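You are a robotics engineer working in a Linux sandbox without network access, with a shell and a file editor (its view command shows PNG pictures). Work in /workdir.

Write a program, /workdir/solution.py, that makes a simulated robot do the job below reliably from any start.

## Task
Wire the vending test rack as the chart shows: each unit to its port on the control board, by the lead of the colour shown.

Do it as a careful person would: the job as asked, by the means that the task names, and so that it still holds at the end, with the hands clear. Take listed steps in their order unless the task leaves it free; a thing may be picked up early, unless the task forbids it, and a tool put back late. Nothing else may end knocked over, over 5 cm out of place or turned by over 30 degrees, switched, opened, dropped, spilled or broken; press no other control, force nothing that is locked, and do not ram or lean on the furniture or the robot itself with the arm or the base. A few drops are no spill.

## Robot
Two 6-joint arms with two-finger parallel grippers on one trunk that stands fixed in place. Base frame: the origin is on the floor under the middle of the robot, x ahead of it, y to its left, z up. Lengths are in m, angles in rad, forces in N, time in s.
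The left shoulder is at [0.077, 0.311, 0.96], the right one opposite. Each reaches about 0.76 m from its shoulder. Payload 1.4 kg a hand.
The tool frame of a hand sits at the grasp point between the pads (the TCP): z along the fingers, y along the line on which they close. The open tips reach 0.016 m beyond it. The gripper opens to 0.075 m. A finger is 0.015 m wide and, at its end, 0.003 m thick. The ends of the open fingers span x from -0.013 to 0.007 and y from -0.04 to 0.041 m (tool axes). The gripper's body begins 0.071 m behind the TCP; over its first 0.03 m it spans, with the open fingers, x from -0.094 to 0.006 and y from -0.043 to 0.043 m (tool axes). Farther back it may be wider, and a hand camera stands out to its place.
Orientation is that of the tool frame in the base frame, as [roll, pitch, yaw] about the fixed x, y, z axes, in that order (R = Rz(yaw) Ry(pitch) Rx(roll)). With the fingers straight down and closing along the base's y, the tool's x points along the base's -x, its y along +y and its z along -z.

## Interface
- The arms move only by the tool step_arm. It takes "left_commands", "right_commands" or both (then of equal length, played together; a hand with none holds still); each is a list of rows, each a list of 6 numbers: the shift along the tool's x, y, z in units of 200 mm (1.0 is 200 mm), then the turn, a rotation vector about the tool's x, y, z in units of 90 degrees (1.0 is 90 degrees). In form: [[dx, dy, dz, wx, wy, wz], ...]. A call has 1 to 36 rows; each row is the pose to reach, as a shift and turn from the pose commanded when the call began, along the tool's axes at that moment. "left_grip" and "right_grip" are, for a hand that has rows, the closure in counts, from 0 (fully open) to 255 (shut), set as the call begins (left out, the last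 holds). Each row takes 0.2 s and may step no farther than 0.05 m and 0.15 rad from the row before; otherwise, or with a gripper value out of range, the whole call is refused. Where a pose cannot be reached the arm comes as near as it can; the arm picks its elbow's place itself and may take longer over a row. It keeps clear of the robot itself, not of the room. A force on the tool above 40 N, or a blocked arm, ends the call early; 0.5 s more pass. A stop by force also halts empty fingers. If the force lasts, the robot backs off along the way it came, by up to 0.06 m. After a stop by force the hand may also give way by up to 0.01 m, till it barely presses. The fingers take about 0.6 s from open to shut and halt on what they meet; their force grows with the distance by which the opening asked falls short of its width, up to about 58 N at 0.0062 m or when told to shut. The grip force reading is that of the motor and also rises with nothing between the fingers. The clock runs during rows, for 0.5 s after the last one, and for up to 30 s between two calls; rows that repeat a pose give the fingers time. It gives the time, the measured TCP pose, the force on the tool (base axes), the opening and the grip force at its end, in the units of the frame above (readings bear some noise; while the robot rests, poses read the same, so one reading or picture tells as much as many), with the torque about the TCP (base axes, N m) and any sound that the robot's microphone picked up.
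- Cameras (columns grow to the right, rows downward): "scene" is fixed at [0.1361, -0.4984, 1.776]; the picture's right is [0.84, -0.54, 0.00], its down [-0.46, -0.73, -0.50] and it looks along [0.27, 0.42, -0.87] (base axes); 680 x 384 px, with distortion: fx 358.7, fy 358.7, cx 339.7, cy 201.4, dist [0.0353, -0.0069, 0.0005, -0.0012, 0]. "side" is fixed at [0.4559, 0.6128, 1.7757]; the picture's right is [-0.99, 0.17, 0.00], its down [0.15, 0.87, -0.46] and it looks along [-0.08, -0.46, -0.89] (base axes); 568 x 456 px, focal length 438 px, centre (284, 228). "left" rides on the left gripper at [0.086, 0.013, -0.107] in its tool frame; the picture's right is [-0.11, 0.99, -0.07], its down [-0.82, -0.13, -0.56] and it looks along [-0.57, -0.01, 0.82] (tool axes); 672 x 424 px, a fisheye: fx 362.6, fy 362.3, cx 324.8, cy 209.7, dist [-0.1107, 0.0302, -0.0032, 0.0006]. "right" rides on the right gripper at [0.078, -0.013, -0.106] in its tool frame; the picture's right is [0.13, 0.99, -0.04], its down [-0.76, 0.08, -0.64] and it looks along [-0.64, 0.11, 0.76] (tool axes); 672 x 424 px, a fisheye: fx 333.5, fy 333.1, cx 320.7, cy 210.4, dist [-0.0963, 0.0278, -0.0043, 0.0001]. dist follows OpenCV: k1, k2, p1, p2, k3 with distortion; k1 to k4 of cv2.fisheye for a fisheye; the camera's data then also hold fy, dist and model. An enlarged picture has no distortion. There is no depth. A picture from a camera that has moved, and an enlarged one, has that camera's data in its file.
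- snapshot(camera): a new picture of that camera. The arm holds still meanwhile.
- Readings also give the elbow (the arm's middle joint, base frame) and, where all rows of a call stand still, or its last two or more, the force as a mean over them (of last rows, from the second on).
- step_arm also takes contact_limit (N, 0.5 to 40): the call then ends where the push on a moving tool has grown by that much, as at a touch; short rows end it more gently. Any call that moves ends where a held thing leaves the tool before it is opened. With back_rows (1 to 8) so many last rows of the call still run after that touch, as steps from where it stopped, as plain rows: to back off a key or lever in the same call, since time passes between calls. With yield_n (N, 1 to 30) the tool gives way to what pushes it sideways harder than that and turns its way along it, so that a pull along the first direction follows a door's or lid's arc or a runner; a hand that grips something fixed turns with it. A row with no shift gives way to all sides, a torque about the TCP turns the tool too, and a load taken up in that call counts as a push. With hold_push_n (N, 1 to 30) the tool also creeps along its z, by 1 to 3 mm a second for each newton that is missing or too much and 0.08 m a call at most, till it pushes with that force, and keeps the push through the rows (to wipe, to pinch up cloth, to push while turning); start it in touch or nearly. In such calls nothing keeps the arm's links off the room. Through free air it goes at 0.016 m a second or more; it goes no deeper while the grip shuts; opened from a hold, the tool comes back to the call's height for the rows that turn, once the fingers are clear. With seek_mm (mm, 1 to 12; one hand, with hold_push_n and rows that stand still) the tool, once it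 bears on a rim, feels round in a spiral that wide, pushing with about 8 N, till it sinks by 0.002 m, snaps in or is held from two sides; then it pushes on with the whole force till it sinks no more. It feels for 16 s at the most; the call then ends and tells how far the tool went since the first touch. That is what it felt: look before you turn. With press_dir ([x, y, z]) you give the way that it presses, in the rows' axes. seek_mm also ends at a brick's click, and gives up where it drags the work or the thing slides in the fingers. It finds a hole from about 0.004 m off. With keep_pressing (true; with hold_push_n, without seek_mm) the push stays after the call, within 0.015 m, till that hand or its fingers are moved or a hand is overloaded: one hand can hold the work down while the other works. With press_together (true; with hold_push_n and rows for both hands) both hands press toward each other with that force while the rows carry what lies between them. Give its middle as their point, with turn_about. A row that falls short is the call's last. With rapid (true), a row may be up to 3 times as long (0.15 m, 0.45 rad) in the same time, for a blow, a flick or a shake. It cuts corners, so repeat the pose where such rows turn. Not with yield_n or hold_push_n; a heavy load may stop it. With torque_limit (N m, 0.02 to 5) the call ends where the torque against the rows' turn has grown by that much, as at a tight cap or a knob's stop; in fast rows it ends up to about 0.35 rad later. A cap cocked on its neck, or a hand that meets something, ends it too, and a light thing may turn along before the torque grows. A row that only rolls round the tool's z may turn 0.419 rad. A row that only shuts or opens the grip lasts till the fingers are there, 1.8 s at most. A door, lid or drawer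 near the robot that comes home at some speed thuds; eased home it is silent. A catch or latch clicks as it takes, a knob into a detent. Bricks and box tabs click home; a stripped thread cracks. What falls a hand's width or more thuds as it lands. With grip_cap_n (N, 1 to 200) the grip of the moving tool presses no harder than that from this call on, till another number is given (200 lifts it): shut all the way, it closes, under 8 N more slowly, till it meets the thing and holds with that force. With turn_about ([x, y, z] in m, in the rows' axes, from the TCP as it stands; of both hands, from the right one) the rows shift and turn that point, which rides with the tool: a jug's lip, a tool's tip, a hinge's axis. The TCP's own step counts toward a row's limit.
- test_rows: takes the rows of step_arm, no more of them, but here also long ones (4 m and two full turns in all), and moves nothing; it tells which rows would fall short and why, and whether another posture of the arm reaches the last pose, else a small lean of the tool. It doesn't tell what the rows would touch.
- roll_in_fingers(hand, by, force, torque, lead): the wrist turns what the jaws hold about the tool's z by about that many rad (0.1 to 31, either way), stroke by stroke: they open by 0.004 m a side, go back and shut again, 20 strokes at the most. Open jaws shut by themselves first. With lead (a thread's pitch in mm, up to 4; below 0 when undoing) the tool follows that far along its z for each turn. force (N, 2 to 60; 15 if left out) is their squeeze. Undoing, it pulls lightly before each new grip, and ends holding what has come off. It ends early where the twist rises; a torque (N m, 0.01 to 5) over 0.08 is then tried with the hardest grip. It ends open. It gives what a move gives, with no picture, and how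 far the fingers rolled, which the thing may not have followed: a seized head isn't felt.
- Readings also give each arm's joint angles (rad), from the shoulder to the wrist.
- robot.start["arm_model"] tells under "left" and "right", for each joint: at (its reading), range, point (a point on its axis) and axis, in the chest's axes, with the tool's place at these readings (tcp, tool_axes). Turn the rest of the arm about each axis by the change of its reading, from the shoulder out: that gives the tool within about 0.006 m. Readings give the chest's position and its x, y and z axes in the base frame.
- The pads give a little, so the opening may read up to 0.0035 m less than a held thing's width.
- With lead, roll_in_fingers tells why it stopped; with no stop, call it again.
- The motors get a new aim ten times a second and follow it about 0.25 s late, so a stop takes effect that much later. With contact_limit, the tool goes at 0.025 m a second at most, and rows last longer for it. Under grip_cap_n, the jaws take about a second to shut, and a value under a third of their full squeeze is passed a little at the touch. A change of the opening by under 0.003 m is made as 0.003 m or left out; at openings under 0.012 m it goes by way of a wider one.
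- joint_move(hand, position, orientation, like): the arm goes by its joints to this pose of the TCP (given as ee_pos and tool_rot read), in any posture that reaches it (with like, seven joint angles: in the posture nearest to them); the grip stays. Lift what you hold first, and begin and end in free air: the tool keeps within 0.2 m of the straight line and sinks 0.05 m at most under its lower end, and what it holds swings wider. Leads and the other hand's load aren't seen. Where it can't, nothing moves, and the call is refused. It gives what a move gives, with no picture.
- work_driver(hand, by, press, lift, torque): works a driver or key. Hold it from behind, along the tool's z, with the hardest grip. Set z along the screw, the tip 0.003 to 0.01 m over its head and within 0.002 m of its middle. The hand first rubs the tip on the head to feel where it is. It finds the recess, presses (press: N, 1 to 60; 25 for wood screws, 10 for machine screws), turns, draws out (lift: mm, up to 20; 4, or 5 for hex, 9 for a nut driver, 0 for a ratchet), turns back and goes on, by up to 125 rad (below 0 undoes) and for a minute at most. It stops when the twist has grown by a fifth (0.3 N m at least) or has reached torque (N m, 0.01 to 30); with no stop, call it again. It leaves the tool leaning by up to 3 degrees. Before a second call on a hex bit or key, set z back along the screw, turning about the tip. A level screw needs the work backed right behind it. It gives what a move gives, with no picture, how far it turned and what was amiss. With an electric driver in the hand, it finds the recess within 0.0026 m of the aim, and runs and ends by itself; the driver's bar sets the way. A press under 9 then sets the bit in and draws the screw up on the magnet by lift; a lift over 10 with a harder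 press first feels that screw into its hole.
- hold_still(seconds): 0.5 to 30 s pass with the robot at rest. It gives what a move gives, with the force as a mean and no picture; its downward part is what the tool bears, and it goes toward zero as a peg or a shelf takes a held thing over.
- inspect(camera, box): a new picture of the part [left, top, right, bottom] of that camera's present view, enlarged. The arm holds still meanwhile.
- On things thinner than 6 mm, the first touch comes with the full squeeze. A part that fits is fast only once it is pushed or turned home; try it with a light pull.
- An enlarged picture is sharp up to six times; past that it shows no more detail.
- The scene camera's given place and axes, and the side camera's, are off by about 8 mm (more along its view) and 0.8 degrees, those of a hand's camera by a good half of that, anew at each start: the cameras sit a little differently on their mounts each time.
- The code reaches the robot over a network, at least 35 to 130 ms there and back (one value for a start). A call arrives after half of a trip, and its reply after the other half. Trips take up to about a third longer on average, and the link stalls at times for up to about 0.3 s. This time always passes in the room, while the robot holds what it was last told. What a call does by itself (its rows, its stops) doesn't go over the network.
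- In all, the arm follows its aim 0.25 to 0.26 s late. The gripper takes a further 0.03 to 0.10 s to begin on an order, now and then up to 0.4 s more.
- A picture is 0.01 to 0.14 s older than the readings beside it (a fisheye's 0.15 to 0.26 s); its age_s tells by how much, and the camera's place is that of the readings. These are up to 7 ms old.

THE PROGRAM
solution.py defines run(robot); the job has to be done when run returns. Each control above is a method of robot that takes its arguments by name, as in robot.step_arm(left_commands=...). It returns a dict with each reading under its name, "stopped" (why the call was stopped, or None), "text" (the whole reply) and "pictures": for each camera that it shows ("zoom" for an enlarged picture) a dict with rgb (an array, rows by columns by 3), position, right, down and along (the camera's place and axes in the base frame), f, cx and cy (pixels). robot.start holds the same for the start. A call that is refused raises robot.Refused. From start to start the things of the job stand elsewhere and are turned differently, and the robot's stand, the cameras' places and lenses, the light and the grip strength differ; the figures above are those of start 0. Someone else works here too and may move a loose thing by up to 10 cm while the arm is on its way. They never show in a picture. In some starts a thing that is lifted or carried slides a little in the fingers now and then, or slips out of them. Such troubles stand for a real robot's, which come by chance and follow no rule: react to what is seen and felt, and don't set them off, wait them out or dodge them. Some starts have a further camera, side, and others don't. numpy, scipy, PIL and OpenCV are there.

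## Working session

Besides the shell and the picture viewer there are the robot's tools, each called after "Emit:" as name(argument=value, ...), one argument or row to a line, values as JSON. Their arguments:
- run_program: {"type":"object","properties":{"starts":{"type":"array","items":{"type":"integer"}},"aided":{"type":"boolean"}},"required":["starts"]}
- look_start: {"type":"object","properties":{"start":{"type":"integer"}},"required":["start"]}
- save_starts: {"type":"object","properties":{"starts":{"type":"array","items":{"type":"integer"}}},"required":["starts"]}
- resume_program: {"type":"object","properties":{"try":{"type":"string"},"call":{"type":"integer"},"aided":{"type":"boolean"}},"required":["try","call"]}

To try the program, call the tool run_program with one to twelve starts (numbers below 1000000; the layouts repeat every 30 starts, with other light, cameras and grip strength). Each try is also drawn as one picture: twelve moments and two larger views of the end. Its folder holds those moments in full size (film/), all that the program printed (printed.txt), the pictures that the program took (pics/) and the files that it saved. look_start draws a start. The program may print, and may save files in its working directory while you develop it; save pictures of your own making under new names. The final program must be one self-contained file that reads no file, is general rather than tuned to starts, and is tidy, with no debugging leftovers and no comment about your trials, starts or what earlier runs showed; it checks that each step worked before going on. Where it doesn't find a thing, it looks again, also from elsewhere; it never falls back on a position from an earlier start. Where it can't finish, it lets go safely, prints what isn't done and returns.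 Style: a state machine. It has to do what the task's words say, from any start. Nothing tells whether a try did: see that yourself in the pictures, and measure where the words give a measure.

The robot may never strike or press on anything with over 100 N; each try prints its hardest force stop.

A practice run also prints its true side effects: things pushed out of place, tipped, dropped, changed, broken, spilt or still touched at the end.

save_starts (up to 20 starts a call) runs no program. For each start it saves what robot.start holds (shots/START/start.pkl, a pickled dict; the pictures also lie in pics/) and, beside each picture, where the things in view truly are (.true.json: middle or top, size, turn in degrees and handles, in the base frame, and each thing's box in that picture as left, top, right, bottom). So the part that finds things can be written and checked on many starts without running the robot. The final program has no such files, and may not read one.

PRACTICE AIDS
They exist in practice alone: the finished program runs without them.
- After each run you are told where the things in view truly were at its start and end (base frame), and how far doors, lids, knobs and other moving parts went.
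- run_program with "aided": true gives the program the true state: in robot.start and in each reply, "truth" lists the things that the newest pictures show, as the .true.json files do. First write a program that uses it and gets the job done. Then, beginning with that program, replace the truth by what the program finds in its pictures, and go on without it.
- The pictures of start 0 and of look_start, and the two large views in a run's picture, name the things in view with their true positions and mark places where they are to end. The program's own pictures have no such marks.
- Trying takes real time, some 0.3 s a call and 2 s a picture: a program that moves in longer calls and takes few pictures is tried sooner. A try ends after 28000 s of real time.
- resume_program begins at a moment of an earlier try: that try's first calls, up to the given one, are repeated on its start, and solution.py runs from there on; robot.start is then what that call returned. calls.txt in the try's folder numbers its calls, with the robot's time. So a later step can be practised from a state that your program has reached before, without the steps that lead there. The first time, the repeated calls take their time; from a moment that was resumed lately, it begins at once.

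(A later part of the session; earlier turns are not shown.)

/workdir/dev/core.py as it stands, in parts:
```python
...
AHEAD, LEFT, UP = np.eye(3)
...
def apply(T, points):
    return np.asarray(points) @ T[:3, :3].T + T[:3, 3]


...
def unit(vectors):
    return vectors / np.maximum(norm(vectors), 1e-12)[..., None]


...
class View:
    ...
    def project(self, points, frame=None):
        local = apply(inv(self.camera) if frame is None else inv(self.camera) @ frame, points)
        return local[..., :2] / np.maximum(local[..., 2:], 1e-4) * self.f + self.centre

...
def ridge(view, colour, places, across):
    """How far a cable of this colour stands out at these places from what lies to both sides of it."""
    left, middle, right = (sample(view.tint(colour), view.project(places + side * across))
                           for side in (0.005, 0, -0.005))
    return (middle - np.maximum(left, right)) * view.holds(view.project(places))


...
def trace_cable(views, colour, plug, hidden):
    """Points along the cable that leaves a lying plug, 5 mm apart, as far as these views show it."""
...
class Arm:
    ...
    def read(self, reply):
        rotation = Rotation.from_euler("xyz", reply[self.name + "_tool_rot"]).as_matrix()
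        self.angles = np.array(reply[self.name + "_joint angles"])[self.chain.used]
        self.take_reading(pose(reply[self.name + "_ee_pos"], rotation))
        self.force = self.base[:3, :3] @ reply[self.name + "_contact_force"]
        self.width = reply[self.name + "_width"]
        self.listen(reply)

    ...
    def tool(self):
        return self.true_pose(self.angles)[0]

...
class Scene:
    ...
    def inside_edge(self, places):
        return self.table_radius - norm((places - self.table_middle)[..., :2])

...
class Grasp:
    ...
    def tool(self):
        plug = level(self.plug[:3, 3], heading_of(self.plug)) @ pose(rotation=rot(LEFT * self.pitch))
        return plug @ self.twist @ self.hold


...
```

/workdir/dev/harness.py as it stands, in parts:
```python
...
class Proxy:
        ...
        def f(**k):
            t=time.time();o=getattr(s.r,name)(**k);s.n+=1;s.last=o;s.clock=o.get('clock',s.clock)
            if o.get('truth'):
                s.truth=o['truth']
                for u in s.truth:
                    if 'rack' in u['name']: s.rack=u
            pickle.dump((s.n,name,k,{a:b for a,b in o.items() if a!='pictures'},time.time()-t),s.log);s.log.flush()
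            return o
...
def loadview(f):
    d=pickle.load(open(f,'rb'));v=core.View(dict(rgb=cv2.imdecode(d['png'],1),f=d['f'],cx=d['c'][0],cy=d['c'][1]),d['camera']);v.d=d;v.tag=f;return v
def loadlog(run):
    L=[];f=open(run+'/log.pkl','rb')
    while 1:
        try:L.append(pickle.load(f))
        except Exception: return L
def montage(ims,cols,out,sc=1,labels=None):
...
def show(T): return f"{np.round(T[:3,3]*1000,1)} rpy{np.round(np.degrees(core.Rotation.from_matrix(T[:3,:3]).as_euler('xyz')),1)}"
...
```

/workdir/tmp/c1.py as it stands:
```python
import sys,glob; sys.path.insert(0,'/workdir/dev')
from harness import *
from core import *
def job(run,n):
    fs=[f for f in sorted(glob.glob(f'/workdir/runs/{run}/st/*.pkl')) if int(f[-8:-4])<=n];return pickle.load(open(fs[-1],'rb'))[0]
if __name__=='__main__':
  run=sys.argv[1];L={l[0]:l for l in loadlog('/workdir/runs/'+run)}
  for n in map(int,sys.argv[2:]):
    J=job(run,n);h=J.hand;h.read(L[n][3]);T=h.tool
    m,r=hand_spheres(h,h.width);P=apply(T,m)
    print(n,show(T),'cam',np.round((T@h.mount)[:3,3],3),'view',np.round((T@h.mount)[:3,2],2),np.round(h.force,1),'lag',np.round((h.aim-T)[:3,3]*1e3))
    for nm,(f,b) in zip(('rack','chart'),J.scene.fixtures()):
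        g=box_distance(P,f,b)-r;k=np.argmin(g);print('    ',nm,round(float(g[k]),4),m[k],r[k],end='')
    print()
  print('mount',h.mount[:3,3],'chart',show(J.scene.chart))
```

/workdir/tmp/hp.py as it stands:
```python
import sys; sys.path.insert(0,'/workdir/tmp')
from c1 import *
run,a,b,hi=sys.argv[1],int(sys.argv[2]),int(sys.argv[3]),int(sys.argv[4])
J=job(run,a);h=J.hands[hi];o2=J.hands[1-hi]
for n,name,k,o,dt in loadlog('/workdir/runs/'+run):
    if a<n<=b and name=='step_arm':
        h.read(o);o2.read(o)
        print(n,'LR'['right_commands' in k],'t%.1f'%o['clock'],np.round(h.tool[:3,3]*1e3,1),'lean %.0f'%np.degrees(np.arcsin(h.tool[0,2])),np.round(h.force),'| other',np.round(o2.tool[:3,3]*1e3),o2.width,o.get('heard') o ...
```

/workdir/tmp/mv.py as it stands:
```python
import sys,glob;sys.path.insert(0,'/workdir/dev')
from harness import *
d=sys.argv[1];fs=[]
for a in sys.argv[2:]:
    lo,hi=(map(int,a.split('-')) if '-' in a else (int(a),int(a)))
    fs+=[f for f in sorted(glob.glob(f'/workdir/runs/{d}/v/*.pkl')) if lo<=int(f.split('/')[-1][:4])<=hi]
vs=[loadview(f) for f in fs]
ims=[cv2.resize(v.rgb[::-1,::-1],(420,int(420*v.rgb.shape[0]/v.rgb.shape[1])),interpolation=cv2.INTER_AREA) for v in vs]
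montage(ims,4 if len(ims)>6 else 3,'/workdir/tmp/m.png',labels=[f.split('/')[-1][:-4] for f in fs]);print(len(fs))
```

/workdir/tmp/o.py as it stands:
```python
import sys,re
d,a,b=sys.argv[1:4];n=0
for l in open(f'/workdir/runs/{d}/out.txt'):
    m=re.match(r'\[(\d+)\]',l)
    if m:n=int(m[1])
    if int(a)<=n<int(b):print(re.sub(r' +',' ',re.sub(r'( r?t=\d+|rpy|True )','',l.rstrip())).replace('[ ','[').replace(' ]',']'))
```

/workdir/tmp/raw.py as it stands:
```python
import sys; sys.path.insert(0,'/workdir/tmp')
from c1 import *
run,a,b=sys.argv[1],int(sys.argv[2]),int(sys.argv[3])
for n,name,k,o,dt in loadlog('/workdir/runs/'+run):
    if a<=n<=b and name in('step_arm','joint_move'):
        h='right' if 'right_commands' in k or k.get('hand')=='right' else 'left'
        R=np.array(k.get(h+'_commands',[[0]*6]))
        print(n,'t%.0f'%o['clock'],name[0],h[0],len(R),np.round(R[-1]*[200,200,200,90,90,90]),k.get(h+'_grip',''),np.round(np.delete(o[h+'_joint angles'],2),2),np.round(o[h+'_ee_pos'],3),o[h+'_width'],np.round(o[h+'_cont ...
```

```bash
cd /workdir && cat dev/exp9.py dev/harness.py; grep -n "def track_rack" -A28 dev/p2_rack.py; grep -n "def find_rack" -A32 dev/p2_rack.py
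```

```text
from dbg import *
import dbg
def rk(robot): r=robot.rack; return r and (r['centre'],r['yaw'],r.get('tilt'))
def peek(s,tag):
    s.robot.snapshot(camera='scene');s.look([.05,s.tool[1,3],.1],.9);print('   RACK',tag,rk(s.robot))
_l=Hand.lower_rack
def lower(s):
    peek(s,'up');_l(s)
Hand.lower_rack=lower
def run(robot,which=slice(2,4)):
    sys.stdout=open('out.txt','w',1)
    job=Job(Proxy(robot));loop(job,job.calibrate,lambda j,s:s.__name__=='choose_lead');print('   RACK',rk(job.hand.robot))
    for lead in job.leads:lead.picks=99
    for lead in job.leads[which]:
        lead.picks=PICKS_PER_LEAD-7;last=[]
        loop(job,job.choose_lead,lambda j,s:last.append(s.__name__) or s.__name__ in('land','finish','carry'))
        if last[-1]=='land':
            print('FREED',lead.colour);h=job.hand;h.look([.12,h.side*.4,0],.8)
            h.move(h.within_reach(level([.14,h.side*.42,.012],0)@hold_at(35*DEG)),step=.025);h.let_go(.05*UP)
        lead.picks=99
    save(job,job.choose_lead)
import sys,pickle,time,os,json,numpy as np,cv2
sys.path.insert(0,'/workdir/dev')
import core
np.set_printoptions(precision=4,suppress=True,linewidth=170)
class Proxy:
    def __init__(s,robot,n=0):
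        s.r=robot;s.clock=0;s.start=robot.start;s.Refused=robot.Refused;s.n=n;s.truth=robot.start.get('truth');s.log=open('log.pkl','wb');s.last=None;s.rack=([t for t in s.truth or [] if 'rack' in t['name']]+[None])[0]
    def __getattr__(s,name):
        def f(**k):
            t=time.time();o=getattr(s.r,name)(**k);s.n+=1;s.last=o;s.clock=o.get('clock',s.clock)
            if o.get('truth'):
                s.truth=o['truth']
                for u in s.truth:
                    if 'rack' in u['name']: s.rack=u
            pickle.dump((s.n,name,k,{a:b for a,b in o.items() if a!='pictures'},time.time()-t),s.log);s.log.flush()
            return o
        return f
_look=core.Arm.picture
def look(self,*a,**k):
    v=_look(self,*a,**k);os.makedirs('v',exist_ok=True)
    fr=sys._getframe(1)
    while fr.f_code.co_name in('look','close_up'):fr=fr.f_back
    tag=fr.f_code.co_name
    v.tag=f'{self.robot.n:04d}_{self.name[0]}_{tag}'
    pickle.dump(dict(png=cv2.imencode('.png',v.rgb.astype(np.uint8))[1],f=v.f,c=v.centre,camera=v.camera,tool=self.tool,reading=self.reading,mount=self.mount,width=self.width,base=self.base,angles=self.angles,truth=self.robot.last.get('truth')),open(f'v/{v.tag}.pkl','wb'))
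    return v
core.Arm.picture=look
def loadview(f):
    d=pickle.load(open(f,'rb'));v=core.View(dict(rgb=cv2.imdecode(d['png'],1),f=d['f'],cx=d['c'][0],cy=d['c'][1]),d['camera']);v.d=d;v.tag=f;return v
def loadlog(run):
    L=[];f=open(run+'/log.pkl','rb')
    while 1:
        try:L.append(pickle.load(f))
        except Exception: return L
def montage(ims,cols,out,sc=1,labels=None):
    ims=[cv2.resize(np.clip(i,0,255).astype(np.uint8),None,fx=sc,fy=sc,interpolation=cv2.INTER_AREA if sc<1 else cv2.INTER_CUBIC) for i in ims]
    H=max(i.shape[0] for i in ims);W=max(i.shape[1] for i in ims);M=np.zeros((H*((len(ims)+cols-1)//cols),W*cols,3),np.uint8)
    for k,i in enumerate(ims):
        if i.ndim==2:i=np.dstack([i]*3)
        if labels:
            cv2.putText(i,str(labels[k]),(3,14),0,.5,(0,0,0),3);cv2.putText(i,str(labels[k]),(3,14),0,.5,(0,255,255),1)
        M[k//cols*H:k//cols*H+i.shape[0],k%cols*W:k%cols*W+i.shape[1]]=i
    cv2.imwrite(out,M[:,:,::-1])
def show(T): return f"{np.round(T[:3,3]*1000,1)} rpy{np.round(np.degrees(core.Rotation.from_matrix(T[:3,:3]).as_euler('xyz')),1)}"
def crop(v,P,shape,size=330,half=.03,col=(0,255,0),others=()):
    c=v.project(P[:3,3]);k=size/(2*half*v.scale(P[:3,3]))
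    M=np.array([[-k,0,size/2+k*c[0]],[0,-k,size/2+k*c[1]]])
    im=np.clip(cv2.warpAffine(v.rgb,M,(size,size),flags=cv2.INTER_CUBIC),0,255).astype(np.uint8)
    for T,cl in [(P,col)]+list(others):
        for p in core.plug_outline(v,shape,T)[1]:
            q=M@np.r_[p,1];cv2.circle(im,(int(q[0]*16),int(q[1]*16)),12,cl,-1,cv2.LINE_AA,4)
    return im

def save_arms(arms,*extra,name='arms.pkl'):
    robot=arms[0].robot
    for a in arms: a.robot=None
    pickle.dump((arms,robot.n,extra),open(name,'wb'));print('saved at call',robot.n)
    for a in arms: a.robot=robot
def load_arms(robot,run,name='arms.pkl'):
    arms,n,extra=pickle.load(open(f'/workdir/runs/{run}/{name}','rb'));robot=Proxy(robot,n)
    for a in arms: a.robot=robot
    return (robot,arms)+tuple(extra)
75:def track_rack(view):
76-    """The rack's pose in a picture that shows it within a few centimetres of where it is expected, or None."""
77-    pale = np.log(cv2.GaussianBlur(paleness(view), (0, 0), 1.5) + 8)
78-    shifts = np.mgrid[-32:33:8, -90:91:3, -15:16:3].reshape(3, -1).T * 1e-3
79-    inner, outer = (view.project((PLATE_POINTS + side * PLATE_OUTWARD)[2::4] + shifts[:, None])
80-                    for side in (-0.003, 0.003))
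81-    contrast = (np.clip(sample(pale, inner) - sample(pale, outer), -0.5, 0.5) * view.holds(outer)).sum(1)
82-    near = np.abs(shifts[:, 1]) < 0.02
83-    guesses = np.unique([np.zeros(3), shifts[np.argmax(contrast * near)], shifts[np.argmax(contrast)]], axis=0)
84-    fits = []
85-    for guess in guesses:
86-        rack, matched = refine_rack(view, pose(guess), 1 * DEG + norm(guess))
87-        moved = apply(rack, view.camera[:3, 3]) - view.camera[:3, 3]
88-        per_plate = matched.reshape(len(SOCKETS), -1).sum(1)
89-        evidence = per_plate[per_plate >= 9].sum()
90-        fits.append((0.85 * evidence - 20 if abs(moved[1]) > 0.02 else evidence - 400 * norm(moved), rack))
91-    evidence, rack = max(fits, key=lambda fit: fit[0])
92-    return rack if evidence >= 32 else None
93-
94-
95-def pale_quadrangles(view):
96-    """The corners of every pale quadrangle with a hole in its middle."""
97-    pale = cv2.GaussianBlur(paleness(view), (0, 0), 0.7)
98-    found = []
99-    for threshold in sorted(range(45, 225, 15), key=lambda level: abs(level - 125)):
100-        contours, tree = cv2.findContours((pale > threshold).astype(np.uint8), cv2.RETR_CCOMP, cv2.CHAIN_APPROX_NONE)
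101-        for index, hole in enumerate(contours):
102-            if tree[0, index, 3] < 0:
103-                continue
116:def find_rack(view):
117-    """The rack's pose from any picture that shows four or more of its plates, or None."""
118-    plates = sorted(pale_quadrangles(view), key=lambda corners: -unit(view.rays(corners.mean(0))[:2])[1])
119-    signs = np.array([[1, 1], [1, -1], [-1, -1], [-1, 1]])
120-    model = np.array([[[0, y + dy, SOCKET_HEIGHT + dz] for dy, dz in signs * PLATE] for y in SOCKETS.values()])
121-    K = np.array([[view.f, 0, view.centre[0]], [0, view.f, view.centre[1]], [0, 0, 1]])
122-    guesses = {}
123-    for first in range(len(plates) - 1):
124-        ordered = []
125-        for corners in plates:
126-            middle = corners.mean(0)
127-            upward = view.project(view.camera[:3, 3] + view.rays(middle) + 0.01 * UP) - middle
128-            axes = unit(np.array([plates[first].mean(0) - plates[first + 1].mean(0), upward]))
129-            ordered.append(corners[np.argmax((corners - middle) @ np.linalg.pinv(axes) @ signs.T, 0)])
130-        ordered = np.array(ordered)
131-        for socket in range(len(model) - 1):
132-            seen, known = np.array([first, first + 1]), np.array([socket, socket + 1])
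133-            for tolerance in (0.6, 0.4, 0.25, 0.15):
134-                _, turn, shift = cv2.solvePnP(model[known].reshape(-1, 3), ordered[seen].reshape(-1, 2), K, None,
135-                                              flags=cv2.SOLVEPNP_SQPNP)
136-                rack = view.camera @ pose(shift.ravel(), rot(turn.ravel()))
137-                misses = norm(ordered[:, None] - view.project(model, rack)).mean(2)
138-                seen, known = np.nonzero(misses < tolerance * norm(ordered[:, :1] - ordered[:, 3:]))
139-                if len(seen) < 3:
140-                    break
141-            if len(seen) >= 4 and rack[2, 2] > np.cos(25 * DEG):
142-                guesses[tuple(seen), tuple(known)] = rack
143-    fits = [refine_rack(view, guess, 10 * DEG) for guess in guesses.values()]
144-    rack, matched = max(fits, key=lambda fit: fit[1].sum(), default=(None, np.zeros(1)))
145-    return rack if matched.sum() >= 150 else None
146-
147-
```

```bash
cd /workdir && python3 tmp/o.py 041_start66 608 662 | grep  "confirm\|^\[" | cut -c1-150; sed -n 1,217p dev/p4_plug.py
```

```text
[608] CHOOSE_LEAD white None ([125.3 -268.8 8.] [0. 5. 7.], [91.9 -333.4 8.] [0. -3. 10.])
[608] LOCATE white None
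 confirm ([-44. -309.4 4.1] [0. 0. 148.9], 0.00)
 confirm ([-19.6 -200.3 7.1] [0.1 -0.9 -117.3], 0.42)
 confirm ([-51.6 -243.4 6.8] [1.1 -0.4 -101.8], 0.46)
 confirm ([-37.4 -224.3 6.1] [1.7 14. -125.8], 0.47)
 confirm ([-56.3 -301.1 7.3] [0.5 -2.8 140.5], 0.42)
 confirm ([302.6 -195.3 7.] [-1.6 0. 92.], 0.32)
 confirm ([-7.1 68.8 5.] [3.2 -4.8 -94.8], 0.40)
 confirm ([-11.7 24.2 3.5] [1.7 -0.9 -96.6], 0.53)
 confirm ([-41.5 -192.3 -1.2] [0. 0. 83.4], 0.00)
 confirm ([-44.8 -274.4 8.8] [1.9 21.2 -84.4], 0.49)
[632] PLAN_DRAG white None
[642] DRAG white None ([125.3 -268.8 8.] [0. 5. 7.], [91.9 -333.4 8.] [0. -3. 10.])
[646] WITHDRAW white None
[648] CHOOSE_LEAD white None ([124.3 -268.9 7.] [0. 4. 6.], [91.9 -333.4 8.] [0. -3. 10.])
[648] LOCATE white None
 confirm ([-6.8 73.2 3.] [-1.3 -3.7 -97.8], 0.60)
[651] PLAN_DRAG white None
[661] DRAG white None ([124.3 -268.9 7.] [0. 4. 6.], [91.9 -333.4 8.] [0. -3. 10.])
# ---------------------------------------------------------------------------------------------- the plugs

BODY_HALF = 0.013
PLUG_HEIGHT = 0.007
PLUG_BOX = np.array([[[-0.03, -0.009, -0.007], [0.025, 0.009, 0.007]]])
CABLE_RADIUS = 0.002
ATTITUDES = ((0 * UP, 0, 0), (16 * DEG * LEFT, 0.003, 0.06), (90 * DEG * AHEAD, 0.002, 0.12))
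LIKELY, SURE = 0.35, 0.56
HUES = {"yellow": 97 * DEG, "green": 38 * DEG, "blue": -57 * DEG, "red": 175 * DEG}


def rings(*sections):
    turns = np.linspace(0, 2 * np.pi, 36, endpoint=False)
    return np.array([[x, radius * np.cos(turn), radius * np.sin(turn)] for x, radius in sections for turn in turns])


def rounded_box(half, radius):
    bulges = unit(np.array([way for way in itertools.product((0, 1, 2), repeat=3) if 2 in way], float))
    signs = np.array(list(itertools.product((-1, 1), repeat=3)))
    return (signs[:, None] * (np.array(half) - radius + radius * bulges)).reshape(-1, 3)


class Shape:
    """A kind of plug. Its frame is in the middle of the body, with x toward the nose."""

    def __init__(self, is_round, width, nose, body):
        self.is_round, self.width, self.nose, self.body = is_round, width, nose, body
        self.boot = rings((-0.013, 0.0042), (-0.0235, 0.0027))
        self.tip = np.array([BODY_HALF + nose, 0, 0])


CABLE_ROOT = rings((-0.0235, CABLE_RADIUS))
FLAT = Shape(False, 0.018, 0.012, rounded_box([BODY_HALF, 0.009, 0.007], 0.002))
ROUND = Shape(True, 0.014, 0.0095, rings((-0.013, 0.006), (-0.012, 0.007), (0.012, 0.007), (0.013, 0.006)))


def outline(view, vertices, frame, count):
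    """Evenly spaced points of a convex part that lie on its outline: in its frame, in the picture, and normals."""
    pixels = view.project(vertices, frame)
    hull = cv2.convexHull(pixels.astype(np.float32), returnPoints=False)[:, 0]
    hull = np.r_[hull, hull[0]]
    sides = np.diff(pixels[hull], axis=0)
    lengths = np.r_[0, np.cumsum(norm(sides))]
    places = (np.arange(count) + 0.5) / count * lengths[-1]
    points = np.stack([np.interp(places, lengths, column) for column in vertices[hull].T], 1)
    along = unit(sides[np.clip(np.searchsorted(lengths, places) - 1, 0, len(sides) - 1)])
    return points, view.project(points, frame), along[:, ::-1] * [1, -1]


def beyond(pixels, rim, normals):
    """How far pixels lie outside an outline (below zero: inside)."""
    return (pixels @ normals.T - (rim * normals).sum(1)).max(-1)


def tint(rgb, colour):
    """A measure that rises by about one from the table to a lead of this colour."""
    r, g, b = np.moveaxis(np.log(rgb + 12), -1, 0)
    if colour == "yellow":
        return 3.5 * np.clip(g - b - np.maximum(1.5 * (r - g), 2 * (g - r) - 0.15), -0.05, 0.5) + 0.3 * r
    if colour == "blue":
        return 3 * np.clip(np.minimum(g - r + 0.5 * (b - g), 2 * (b - g)), -0.1, 0.5)
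    if colour == "green":
        return 2.5 * np.clip(g - np.maximum(r, 2 * b - g), -0.1, 0.6)
    if colour == "red":
        return 2.5 * (r - g)
    if colour == "table":
        return np.clip(r - (g + b) / 2, 0.05, 0.3)
    if colour == "white":
        return 2.5 * np.minimum(np.minimum(r, g), b)
    return -1.5 * np.maximum(np.maximum(r, g), b)


def plug_outline(view, shape, plug):
    """The visible outline of body and boot: model points, pixels, normals, and which belong to the boot."""
    body, boot = outline(view, shape.body, plug, 64), outline(view, shape.boot, plug, 28)
    points, pixels, normals = outline(view, CABLE_ROOT, plug, 20)
    from_behind = apply(inv(plug), view.camera[:3, 3])[0] < -BODY_HALF
    scale = view.scale(plug[:3, 3])
    noseward = unit(body[1].mean(0) - boot[1].mean(0))
    visible = np.r_[(beyond(body[1], *boot[1:]) > 0.0003 * scale) | ~from_behind,
                    ((beyond(boot[1], *body[1:]) > 0.0003 * scale) | from_behind)
                    & ((boot[2] @ noseward > -0.75) | ~from_behind),
                    (normals @ noseward > 0.3) & from_behind]
    on_boot = np.arange(len(visible)) >= len(body[0])
    root = points, pixels, -normals
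    return [np.concatenate(parts)[visible] for parts in zip(body, boot, root)] + [on_boot[visible]]


def match_plug(view, colour, shape, guesses, reach, boot_share=0.35):
    """Slides each guess over the picture, up to reach either way. Gives the best score (0 to 1) and its pose."""
    scale = view.scale(guesses[0][:3, 3])
    images = view.tint(colour, 0.0005 * scale), view.tint("black", 0.0005 * scale)
    steps = np.arange(-reach, reach + 1e-6, 0.0015)
    shifts = np.stack(np.meshgrid(steps, steps), -1).reshape(-1, 1, 2) * scale
    best = (-np.inf, guesses[0])
    for guess in guesses:
        _, pixels, normals, on_boot = plug_outline(view, shape, guess)
        score = 0
        for image, part, weight in zip(images, (~on_boot, on_boot), (1 - boot_share, boot_share)):
            inner, outer = (sample(image, (pixels + side * scale * normals)[part][::2] + shifts)
                            for side in (-0.0016, 0.0016))
            score = score + weight * np.clip(inner - outer, -0.3, 1).sum(1) / max(inner.shape[1], 7)
        if score.max() > best[0]:
            ray = view.rays(view.project(guess[:3, 3]) + shifts[np.argmax(score), 0])
            best = (score.max(), pose(view.camera[:3, 3] + ray * view.f / scale, guess[:3, :3]))
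    return best


def fit_plug(view, colour, shape, plug, expected, spread, spans=(0.002, 0.0015, 0.001, 0.0006, 0.0005)):
    """Fits the outline to the picture's edges, starting from plug and held to the expected pose within spread
    (in its own axes). Gives the pose and the share of the outline that lies on edges."""
    scale = view.scale(plug[:3, 3])
    for span in spans:
        points, pixels, normals, on_boot = plug_outline(view, shape, plug)
        reach, blur = max(1.5, span * scale), max(0.7, 0.00015 * scale)
        offsets, heights = np.where(on_boot, find_steps(view.tint("black"), pixels, normals, reach, blur),
                                    find_steps(view.tint(colour), pixels, normals, reach, blur))
        if span < 0.001:
            offsets, heights = find_steps(view.rgb / 60, pixels, normals, reach, blur)
        found = pixels + offsets[:, None] * normals
        use = view.holds(pixels) & (heights > 0.12)

        def residuals(step):
            return ((view.project(points[use], nudged(plug, step)) - found[use]) * normals[use]).sum(1)

        def priors(step):
            return np.r_[difference(np.eye(4), inv(expected) @ nudged(plug, step))] / spread

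        step, errors = robust_fit(residuals, priors, 6, reach / 2.5)
        plug = nudged(plug, step)
    return plug, (1 - ramp(np.abs(errors) / max(0.8, 0.0002 * scale), 0.5, 1.5)).sum() / len(points)


def held_plug(view, colour, shape, expected):
    """A plug in the fingers, seen from behind: first its rear, then its pitch about the rear by the far edges."""
    starts = [match_plug(view, colour, shape, [expected], 0.009, boot_share)[1] for boot_share in (0.35, 0.8)]
    plug, _ = max((fit_plug(view, colour, shape, start, expected, np.r_[0.01, 0.004, 0.01, 0.03, 0.04, 0.02])
                   for start in starts), key=lambda fit: fit[1])
    fits = []
    for pitch in np.arange(-18, 19, 2) * DEG:
        start = plug @ pose(-BODY_HALF * AHEAD, rot(LEFT * pitch)) @ pose(BODY_HALF * AHEAD)
        fit, support = fit_plug(view, colour, shape, start, start, np.r_[0.01, 0.002, 0.004, 0.03, 0.03, 0.01],
                                (0.0007, 0.0005, 0.0003))
        fits.append((support - 0.35 * abs(pitch), fit))
    return max(fits, key=lambda fit: fit[0])[::-1]


def filling(view, colour, shape, plug):
    """The share of the body's outline that is filled with this colour."""
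    _, rim, _ = outline(view, shape.body, plug, 20)
    inside, around = (rim.mean(0) + (rim - rim.mean(0)) * np.reshape(sizes, (-1, 1, 1))
                      for sizes in ([0.2, 0.45, 0.7], [1.5, 1.8]))
    r, g, b = np.moveaxis(np.log(sample(view.rgb, inside) + 12), -1, 0)
    if colour in HUES:
        right_hue = np.abs(wrap(np.arctan2(g - b, g - r) - HUES[colour])) < 28 * DEG
    else:
        right_hue = np.hypot(g - b, g - r) < 0.27
    image = view.tint(colour)
    filled = right_hue & (sample(image, inside) > np.percentile(sample(image, around), 35) + 0.2)
    beside_boot = beyond(inside, *outline(view, shape.boot, plug, 12)[1:]) > 0
    return np.average(filled, weights=beside_boot + 0.2)


def ridge(view, colour, places, across):
    """How far a cable of this colour stands out at these places from what lies to both sides of it."""
    left, middle, right = (sample(view.tint(colour), view.project(places + side * across))
                           for side in (0.005, 0, -0.005))
    return (middle - np.maximum(left, right)) * view.holds(view.project(places))


def tail(view, colour, plug):
    """How clearly (0 to 1) a cable leaves the rear of a level plug, straight or bent."""
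    lengths, bends = np.meshgrid(np.arange(0.004, 0.019, 0.002), np.arange(-80, 81, 10))
    places = apply(plug, np.stack([-0.0235 - lengths, bends * lengths ** 2 / 2, -5 * lengths ** 2], -1))
    return ramp(ridge(view, colour, places, plug[:3, 1]), 0.05, 0.4).mean(1).max()


def lying_plug(view, colour, shape, guesses, reach):
    """The plug that lies near one of these level poses (flat, nose down or on edge), and how sure that is (0 to 1)."""
    score, guess = match_plug(view, colour, shape, guesses, reach)
    if score < 0.3 or filling(view, colour, shape, guess) < 0.55:
        return guess, 0.0
    reverse = guess @ pose(rotation=rot(UP * np.pi))
    if tail(view, colour, reverse) > 0.25 + 2 * tail(view, colour, guess):
        guess = match_plug(view, colour, shape, [reverse], 0.009)[1]
    fits = []
    for tilt, rise, rarity in ATTITUDES[:3 - shape.is_round]:
        starts = [guess @ pose(rotation=rot(UP * turn * DEG) @ rot(tilt)) for turn in range(-16, 17, 8)]
        plug = match_plug(view, colour, shape, starts, 0.0045)[1]
        plug[:3, 3] = view.at_height(view.project(plug[:3, 3]), PLUG_HEIGHT + rise)
        plug, support = fit_plug(view, colour, shape, plug, plug, np.r_[0.005, 0.005, 0.005, 0.15, 0.1, 0.3])
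        score = min(match_plug(view, colour, shape, [plug], 0)[0], 2 * filling(view, colour, shape, plug) - 0.9)
        fits.append((support - rarity, plug, min(score, support + 0.15)))
    return max(fits, key=lambda fit: fit[0])[1:]


def find_plugs(view, colour, shape, hidden):
    """The plugs of one colour that lie on the table, the surest first, each with how sure it is."""
    grid = np.moveaxis(np.mgrid[-0.35:0.5:0.002, -0.8:0.8:0.002, 0.009:1:1][..., 0], 0, -1)
    pixels = view.project(grid)
    plan = sample(view.tint(colour, 1.0), pixels)
    blobs = cv2.GaussianBlur(cv2.morphologyEx(plan, cv2.MORPH_TOPHAT, np.ones((23, 23))), (0, 0), 2.5)
    peaks = (blobs == cv2.dilate(blobs, np.ones((9, 9)))) & (blobs > 0.35) & view.holds(pixels, 8)
    places = grid[peaks][np.argsort(-blobs[peaks])]
    found = [lying_plug(view, colour, shape, [level(place, turn * DEG) for turn in range(0, 360, 20)], 0.006)
             for place in places[~hidden(view, places)][:14] - 0.002 * UP]
    return distinct([(plug, sureness) for plug, sureness in found if sureness > LIKELY])


def distinct(found):
    kept = []
    for plug, sureness in sorted(found, key=lambda item: -item[1]):
        if all(norm(plug[:3, 3] - other[:3, 3]) > 0.018 for other, _ in kept):
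            kept.append((plug, sureness))
    return kept
```

```bash
cd /workdir && python3 tmp/o.py 041_start1 533 600 | grep -v "plan_grasp None\|tip_rack" | head -22| cut -c1-210; python3 tmp/hp.py 041_start1 574 601 1 | cut -c1-75 | tail -12; python3 tmp/raw.py 041_start1 594 600;  python3 tmp/mv.py 041_start1 534-545 599-601
```

```text
[533] CHOOSE_LEAD white None ([196.9 -263.9 8.] [0. 0. 2.], [137.1 -345.9 8.] [0. 0. 40.])
[533] LOCATE white None
[535] PLAN_DRAG white None
 plan_grasp (twist [0. 0. -15.] hold [-10.3 0. 11.] [180. 40. 180.] open 0.034 plug [37.5 -331.8 3.5] [0. 0. 86.1], [20. -400. 12.] [0. 0. 43.1])
[545] DRAG white None ([196.9 -263.9 8.] [0. 0. 2.], [137.1 -345.9 8.] [0. 0. 40.])
 settle [-0.1 0.7 -0.7]
 pull False [33. -339. 20.]
[553] FREE white None
 sight_rack True
 pull [-10. -461. 33.]
 pull [74. -426. 455.]
[594] LOWER_LEAD white None
[595] SET_ASIDE white None
[598] CHOOSE_LEAD white None ([45.4 -452.8 8.] [0. 0. -4.], [-20.3 -475.3 -94.] [-0. -86. -161.])
[598] LOCATE white None
 !! right None thud [-70.4 -333.9 261.6] [-179.7 20.2 -115.1] [10.5 -1. 4.2]
 confirm ([260. 401.2 7.7] [0.3 2.6 -125.5], 0.38)
 confirm ([334.7 469.4 9.4] [3. 5.2 -126.9], 0.37)
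 confirm ([240.3 370.3 8.1] [-0.7 -0.3 -124.], 0.31)
 confirm ([-95.4 116.3 5.6] [-0.4 -0.2 99.2], 0.38)
 confirm ([236.4 -496.4 6.1] [-0.4 -2.5 -124.5], 0.42)
 confirm ([315.1 -173.1 4.7] [-2.8 -2.3 1.2], 0.37)
588 R t696.3 [  50.7 -421.5  366.4] lean 57 [ 7. -3.  1.] | other [ 83. 248
589 R t697.3 [  57.9 -423.2  396.6] lean 62 [-1. -0. -1.] | other [ 83. 248
590 R t698.3 [  65.  -425.   426.9] lean 67 [-7.  2. -6.] | other [ 83. 248
591 R t699.4 [  73.7 -426.1  454.9] lean 70 [ 9. -3.  6.] | other [ 83. 248
592 L t703.6 [  74.1 -426.2  453.4] lean 70 [ 1. -1.  1.] | other [111. 246
593 L t704.8 [  74.1 -426.1  453.4] lean 70 [ 0. -1.  2.] | other [109. 246
594 L t708.0 [  74.1 -426.1  453.4] lean 70 [ 0. -2.  1.] | other [-269.  4
595 R t715.2 [ 128.7 -401.    76.5] lean 40 [-18.   2.   0.] | other [-269.
596 R t717.6 [  10.2 -390.    22.3] lean 40 [ 6. -0. -1.] | other [-269.  4
597 R t719.0 [   9.1 -389.7   21.4] lean 40 [ 1.  0. -1.] | other [-269.  4
598 R t720.6 [   6.1 -389.5   67.5] lean 39 [ 0.  0. -2.] | other [-269.  4
599 R t724.1 [ -70.4 -333.9  261.6] lean 9 [10. -1.  4.] | other [-269.  42
594 t708 s l 13 [ 306.  169. -242.   29.   17.  -13.]  [-0.63 -0.15  1.88  1.13  1.34 -0.65] [0.282 0.446 0.998] 0.012 [ 1.  1. -2.]  
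595 t715 s r 33 [339.  44. 181.  -2.  30.   1.]  [-0.11  1.26  0.59  0.58  1.45 -0.17] [ 0.706 -0.358  0.821] 0.0024 [-18.   2.   0.]  
596 t718 s r 9 [124.  20. -39.  -0.   0.   0.]  [-0.12  0.83  1.68 -0.08  1.45 -0.17] [ 0.587 -0.348  0.762] 0.0024 [ 6. -0. -1.]  
597 t719 s r 3 [ 0.  0.  0. -0. -0.  0.] 199 [-0.12  0.84  1.68 -0.07  1.45 -0.17] [ 0.586 -0.348  0.761] 0.0163 [ 0.  0. -1.]  
598 t721 s r 5 [-33.  -1. -38.   0.  -0.  -0.]  [-0.12  0.72  1.67  0.06  1.45 -0.17] [ 0.583 -0.348  0.807] 0.0163 [ 0.  0. -2.]  
599 t724 s r 12 [ -66.   61. -190.  -34.   15.  -55.] 0 [-0.02  0.67  0.84  1.48  1.21 -1.22] [ 0.506 -0.29   1.   ] 0.0749 [10. -1.  4.]  
8
```

View /workdir/tmp/m.png

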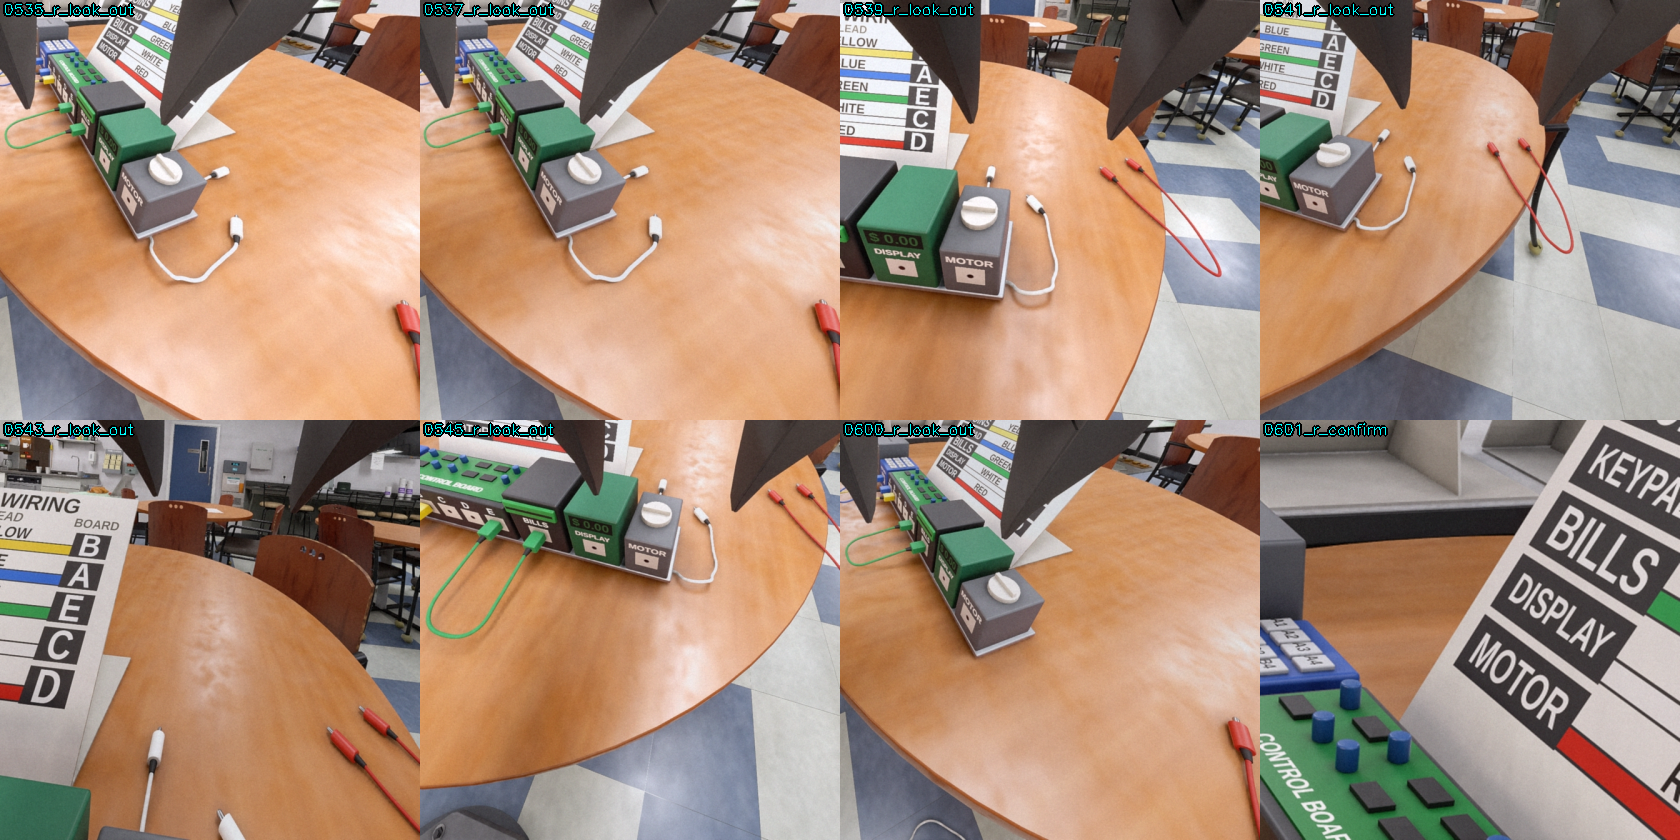

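```bash
cd /workdir && cat > tmp/cg.py <<'E'
import sys,re; sys.path.insert(0,'/workdir/tmp')
from c1 import *
for d in sorted(sum([glob.glob(f'/workdir/runs/{p}*') for p in sys.argv[1:]],[])):
    ns=[int(m[1]) for m in re.finditer(r'^\[(\d+)\] t=\d+ rt=\d+ DRAG',open(d+'/out.txt').read(),re.M)]
    if not ns:continue
    L={l[0]:l for l in loadlog(d)};o=d[14:]
    for n in ns:
        J=job(d[14:],n);h=J.hand
        g=[m for m in range(n+1,n+12) if m in L and L[m][2].get(h.name+'_grip')==255]
        if not g:continue
        z=[]
        for m in range(g[0]-2,g[0]+1):
            if L[m][1]=='step_arm':h.read(L[m][3]);z.append(apply(h.tool,[0,0,.016])[2]*1e3)
        r=L[g[0]][3]
        o+=f"\n   {n}{J.lead.colour[0]} {np.round(J.grasp.plug[:2,3]*1e3)} z{np.round(z,1)} roll{np.degrees(np.arcsin(h.tool[2,1])):.1f} w{h.width*1e3:.1f} f{r[h.name+'_grasp_force']:.0f}"
    print(o)
E
python3 tmp/cg.py 040 041 | sed 's/  */ /g; s/\. / /g' | paste -sd' ' | fold -w 3000
```

```text
040_start62  211y [176 347.] z[ 5.4 -0.1 -1.4] roll-0.0 w1.3 f53  415r [ 92 -442.] z[8.9 1.3 1.3] roll-0.1 w3.0 f53 040_start66  359w [ -36 -284.] z[6 3.9 4 ] roll0.0 w0.0 f43 040_start68  202y [175 338.] z[ 9.4 -0.1 0.1] roll-0.5 w1.7 f52  229y [156 396.] z[ 6 -0.9 -0.7] roll-0.0 w1.3 f52  309y [ 67 348.] z[5.4 2.4 2.7] roll-0.3 w2.7 f52  404w [ 127 -320.] z[8.5 5.1 5.6] roll-0.7 w0.0 f38  435w [ 146 -319.] z[6.4 2.5 1.2] roll0.4 w0.0 f44  615r [ 146 -486.] z[5.3 2 2.4] roll0.0 w0.0 f42 040_start79  211y [147 375.] z[ 9.7 -0.8 -0.3] roll0.2 w0.0 f41  427r [ 204 -558.] z[ 7.4 -1.5 -1.6] roll-0.7 w1.3 f52 040_start89  239w [ 146 -331.] z[8.9 0.4 0.3] roll0.8 w1.3 f51  267w [ 98 -388.] z[5.5 0.3 0.2] roll0.3 w1.2 f50  392r [ 117 -489.] z[ 9.8 -0.6 -0.1] roll0.5 w0.4 f50 041_start1  328w [ 130 -334.]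 z[6.7 0.3 0.2] roll0.2 w0.0 f47  405w [ 64 -375.] z[10 2.1 1.6] roll-0.5 w0.0 f42  423w [ 54 -363.] z[1.6 1 0.9] roll-0.7 w1.2 f58  527w [ 56 -356.] z[8.7 3.6 3.8] roll-0.4 w0.0 f46  545w [ 37 -332.] z[5.5 2.7 2.7] roll0.5 w2.4 f59  635r [ 114 -523.] z[8.8 0.5 0.8] roll0.4 w0.0 f45  663r [ 115 -525.] z[2.8 0.6 0.6] roll0.5 w0.0 f45  692r [ 115 -524.] z[7.6 0.7 0.5] roll0.1 w0.0 f40  720r [ 113 -524.] z[5.9 0.4 0.9] roll0.0 w0.0 f45  748r [ 114 -524.] z[5.6 1.1 0.8] roll0.5 w0.0 f45  776r [ 114 -524.] z[8.6 0.5 0.8] roll0.1 w0.0 f45  804r [ 115 -525.] z[7.6 0.1 0.8] roll0.2 w0.0 f46  832r [ 114 -524.] z[9.2 1.3 1.2] roll0.2 w0.0 f45  860r [ 115 -524.] z[8.7 0.4 0.7] roll0.4 w0.0 f45  888r [ 115 -524.] z[6.3 0.7 0.7] roll0.3 w0.0 f46 041_start36  198y [166 361.] z[ 5.1 -1.3 -0.8] roll0.4 w1.3 f56  335w [ -32 -286.] z[6.3 2.6 2.5] roll-0.1 w2.0 f56 041_start38  193y [175 338.] z[8.9 2 1.1] roll-0.9 w0.3 f53  386w [ 139 -315.] z[7.5 5.5 0 ] roll1.1 w0.0 f47  416w [ 152 -319.] z[8 1.2 1.4] roll0.2 w0.0 f41  498w [ 83 -395.] z[4.9 0.3 0.4] roll-0.8 w1.9 f52  636w [ 33 -329.] z[ 7.2 -8.7 -8.7] roll0.9 w0.0 f40  654w [ 33 -334.] z[ 8.8 -6.6 -11.5] roll1.3 w0.0 f40  672w [ 33 -331.] z[ 6.6 -8.8 -8.8] roll1.0 w0.0 f40  690r [ 82 -477.] z[ 6.4 -10.5 -10.6] roll1.0 w0.0 f40  725r [ 83 -476.] z[ 7.7 -11.5 -11.8] roll1.0 w0.0 f40  761r [ 85 -464.] z[ 5.4 -12.1 -13.5] roll1.2 w0.0 f40  806r [ 98 -539.] z[ 9 -14.8 -14.7] roll0.1 w0.0 f40  842r [ 100 -527.] z[ 8.6 -16.2 -16.5] roll0.4 w0.0 f40  877r [ 96 -537.] z[ 5.5 -15.4 -18.5] roll0.8 w0.0 f40  906r [ 81 -477.] z[ 6.2 -10.5 -13.9] roll1.2 w0.0 f40  941r [ 88 -463.] z[ 7.3 -11.9 -13.9] roll1.1 w0.0 f36  985r [ 101 -526.] z[ 4.5 -21.7 -23.6] roll1.0 w0.0 f38 041_start50  399r [ 183 -466.] z[7.4 2.1 2.4] roll-0.2 w1.3 f60 041_start59  198y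 [178 311.] z[6.1 2.2 4.8] roll-15.7 w16.8 f50  454r [ 94 -505.] z[7.2 1.6 2.4] roll0.1 w0.0 f39 041_start66  199y [167 361.] z[ 2.8 -0.1 -0.5] roll-0.4 w1.3 f56  365w [ -36 -282.] z[5.9 3.6 4.7] roll-0.5 w0.0 f44  383w [ -37 -285.] z[8.4 4.3 4.3] roll-0.6 w1.5 f56  510w [ -26 -283.] z[8.9 6.4 6.8] roll-0.7 w2.1 f56  661w [-50 124.] z[6.3 3.6 3.6] roll-1.1 w10.6 f56 041_start68  196y 
[174 337.] z[10.6 0.3 0.2] roll-0.5 w0.0 f41  429w [ 143 -321.] z[5.8 3.2 2.4] roll0.4 w1.5 f52  592r [ 144 -486.] z[7.4 2 2 ] roll-0.1 w1.5 f52 041_start83  302w [ 181 -303.] z[ 9 -0.1 0.2] roll-0.3 w1.1 f60  432r [ 188 -436.] z[ 1.8 -0.4 0.1] roll-0.6 w1.4 f60 041_start89  190y [187 306.] z[ 8.9 2.5 -0.9] roll-13.8 w0.0 f35  256w [ 147 -328.] z[ 6 -0.2 0.1] roll-0.1 w1.6 f50  377r [ 100 -500.] z[ 6.1 0.1 -0.3] roll0.7 w0.0 f40
```

```bash
cd /workdir && cat > tmp/tc.py <<'E'
import sys,re; sys.path.insert(0,'/workdir/tmp')
from c1 import *
ims=[]
for a in sys.argv[1:]:
    run,n=a.split(':');n=int(n);J=job(run,n);c=J.lead.colour
    V=[loadview(f) for f in sorted(glob.glob(f'/workdir/runs/{run}/v/*.pkl')) if n<int(f.split('/')[-1][:4])<=n+11]
    v=V[0];im=v.rgb.astype(np.uint8).copy()
    for p in J.scene.loose[c]:
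        C=trace_cable(V,c,p,J.scene.hidden)
        if len(C)>2:
            A=np.cross(UP,unit(np.gradient(C,axis=0)))
            print(a,show(p)[:22],np.round(np.max([ridge(w,c,C,A) for w in V],0),1).tolist(),'edge %.3f'%J.scene.inside_edge(C).min(),'stretch %.3f'%min(map(J.hand.stretch,C)))
        for q in v.project(C):cv2.circle(im,tuple(map(int,q)),1,(0,255,0),-1)
    q=v.project(np.mean([p[:3,3] for p in J.scene.loose[c]],0)-[.04,0,0]);ims.append(cv2.getRectSubPix(im,(420,420),tuple(q))[::-1,::-1])
montage(ims,3,'/workdir/tmp/m.png',labels=sys.argv[1:])
E
python3 tmp/tc.py 041_start1:625 041_start89:180 041_start89:209; python3 tmp/o.py 041_start89 178 220 | grep -v "plan_grasp None\|CHOOSE\|LOCATE" | cut -c1-200
```

```text
041_start1:625 [ 257.9 -471.6    7.4] [1.7000000476837158, 1.399999976158142, 1.600000023841858, 1.7000000476837158, 1.600000023841858, 1.7000000476837158, 1.7000000476837158, 1.600000023841858, 1.2999999523162842, 1.2000000476837158, 1.100000023841858, 1.2000000476837158, 1.2000000476837158, 1.100000023841858, 1.0, 1.100000023841858, 1.2000000476837158, 1.100000023841858, 1.2999999523162842, 1.100000023841858, 0.699999988079071, 0.4000000059604645, 0.4000000059604645, 0.4000000059604645, 0.30000001192092896, 0.30000001192092896, 0.30000001192092896, 0.4000000059604645, 0.4000000059604645, 0.30000001192092896, 0.4000000059604645, 0.4000000059604645, 0.4000000059604645, 0.4000000059604645, 0.4000000059604645, 0.5, 0.5, 0.5, 0.5, 0.5, 0.5, 0.5, 0.6000000238418579, 0.5, 0.5, 0.6000000238418579, 0.5, 0.6000000238418579, 0.5, 0.5, 0.4000000059604645] edge 0.001 stretch 0.530
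041_start1:625 [ 297.7 -529.4    7. ] [1.399999976158142, 1.600000023841858, 1.600000023841858, 1.399999976158142, 1.2000000476837158, 0.8999999761581421, 1.100000023841858, 1.2000000476837158, 1.100000023841858, 1.399999976158142, 0.8999999761581421, 0.0, 0.10000000149011612, 0.10000000149011612, 0.10000000149011612, 0.20000000298023224, 0.10000000149011612, 0.10000000149011612, 0.20000000298023224, 0.20000000298023224, 0.20000000298023224, 0.20000000298023224, 0.30000001192092896, 0.30000001192092896, 0.30000001192092896, 0.0, 0.8999999761581421, 0.20000000298023224, 0.30000001192092896, 0.4000000059604645, 0.4000000059604645, 0.30000001192092896, 0.30000001192092896, 0.30000001192092896, 0.4000000059604645, 0.4000000059604645, 0.30000001192092896, 0.4000000059604645, 0.4000000059604645, 0.30000001192092896, 0.5, 0.5, 0.5, 0.5, 0.5, 0.5, 0.5, 0.5, 0.5, 0.5, 0.5] edge 0.000 stretch 0.563
041_start89:180 [226.2 247.2   4.5] rp [2.0999999046325684, 2.0999999046325684, 2.0999999046325684, 2.0999999046325684, 2.0999999046325684, 2.0999999046325684, 2.0999999046325684, 2.0999999046325684, 2.0, 2.0, 2.0, 2.0, 2.0999999046325684, 1.7999999523162842] edge 0.313 stretch 0.632
041_start89:180 [187.2 306.4   6. ] rp [2.0, 2.0, 2.0, 1.600000023841858, 2.0, 2.0, 1.899999976158142, 2.0, 1.7999999523162842, 1.7999999523162842, 1.7000000476837158] edge 0.243 stretch 0.587
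041_start89:209 [196.2 288.6   7. ] rp [2.0, 1.899999976158142, 2.0, 2.0, 2.0, 1.899999976158142, 2.0, 2.0, 1.899999976158142, 1.899999976158142, 1.899999976158142] edge 0.245 stretch 0.589
041_start89:209 [226.5 247.3   4.6] rp [1.7000000476837158, 2.0, 1.7999999523162842, 2.0999999046325684, 2.0999999046325684, 2.0999999046325684, 2.0999999046325684, 2.0999999046325684, 2.0999999046325684, 2.0999999046325684, 2.0999999046325684, 2.0999999046325684, 2.0999999046325684, 2.0999999046325684] edge 0.310 stretch 0.630
[180] PLAN yellow BILLS ([192.4 310.6 7.] [0. 0. 34.], [230.4 251.9 7.] [0. 0. 34.])
[180] PLAN_DRAG yellow None
 plan_grasp (twist [-13. 0. -50.] hold [-11.5 0. 9.8] [180. 46. 180.] open 0.040 plug [187.2 306.4 6.] [0.3 3. 30.7], [111.3 400. 12.] [0. 0. 15.4])
[190] DRAG yellow None ([192.4 310.6 7.] [0. 0. 34.], [230.4 251.9 7.] [0. 0. 34.])
 settle [0.7 -0.9 0.2]
 pull [99. 398. 32.]
[204] SET_ASIDE yellow None
[209] PLAN yellow None ([202.1 291.4 7.] [0. 0. 20.], [230.4 251.9 7.] [0. 0. 34.])
[209] PLAN_DRAG yellow None
```

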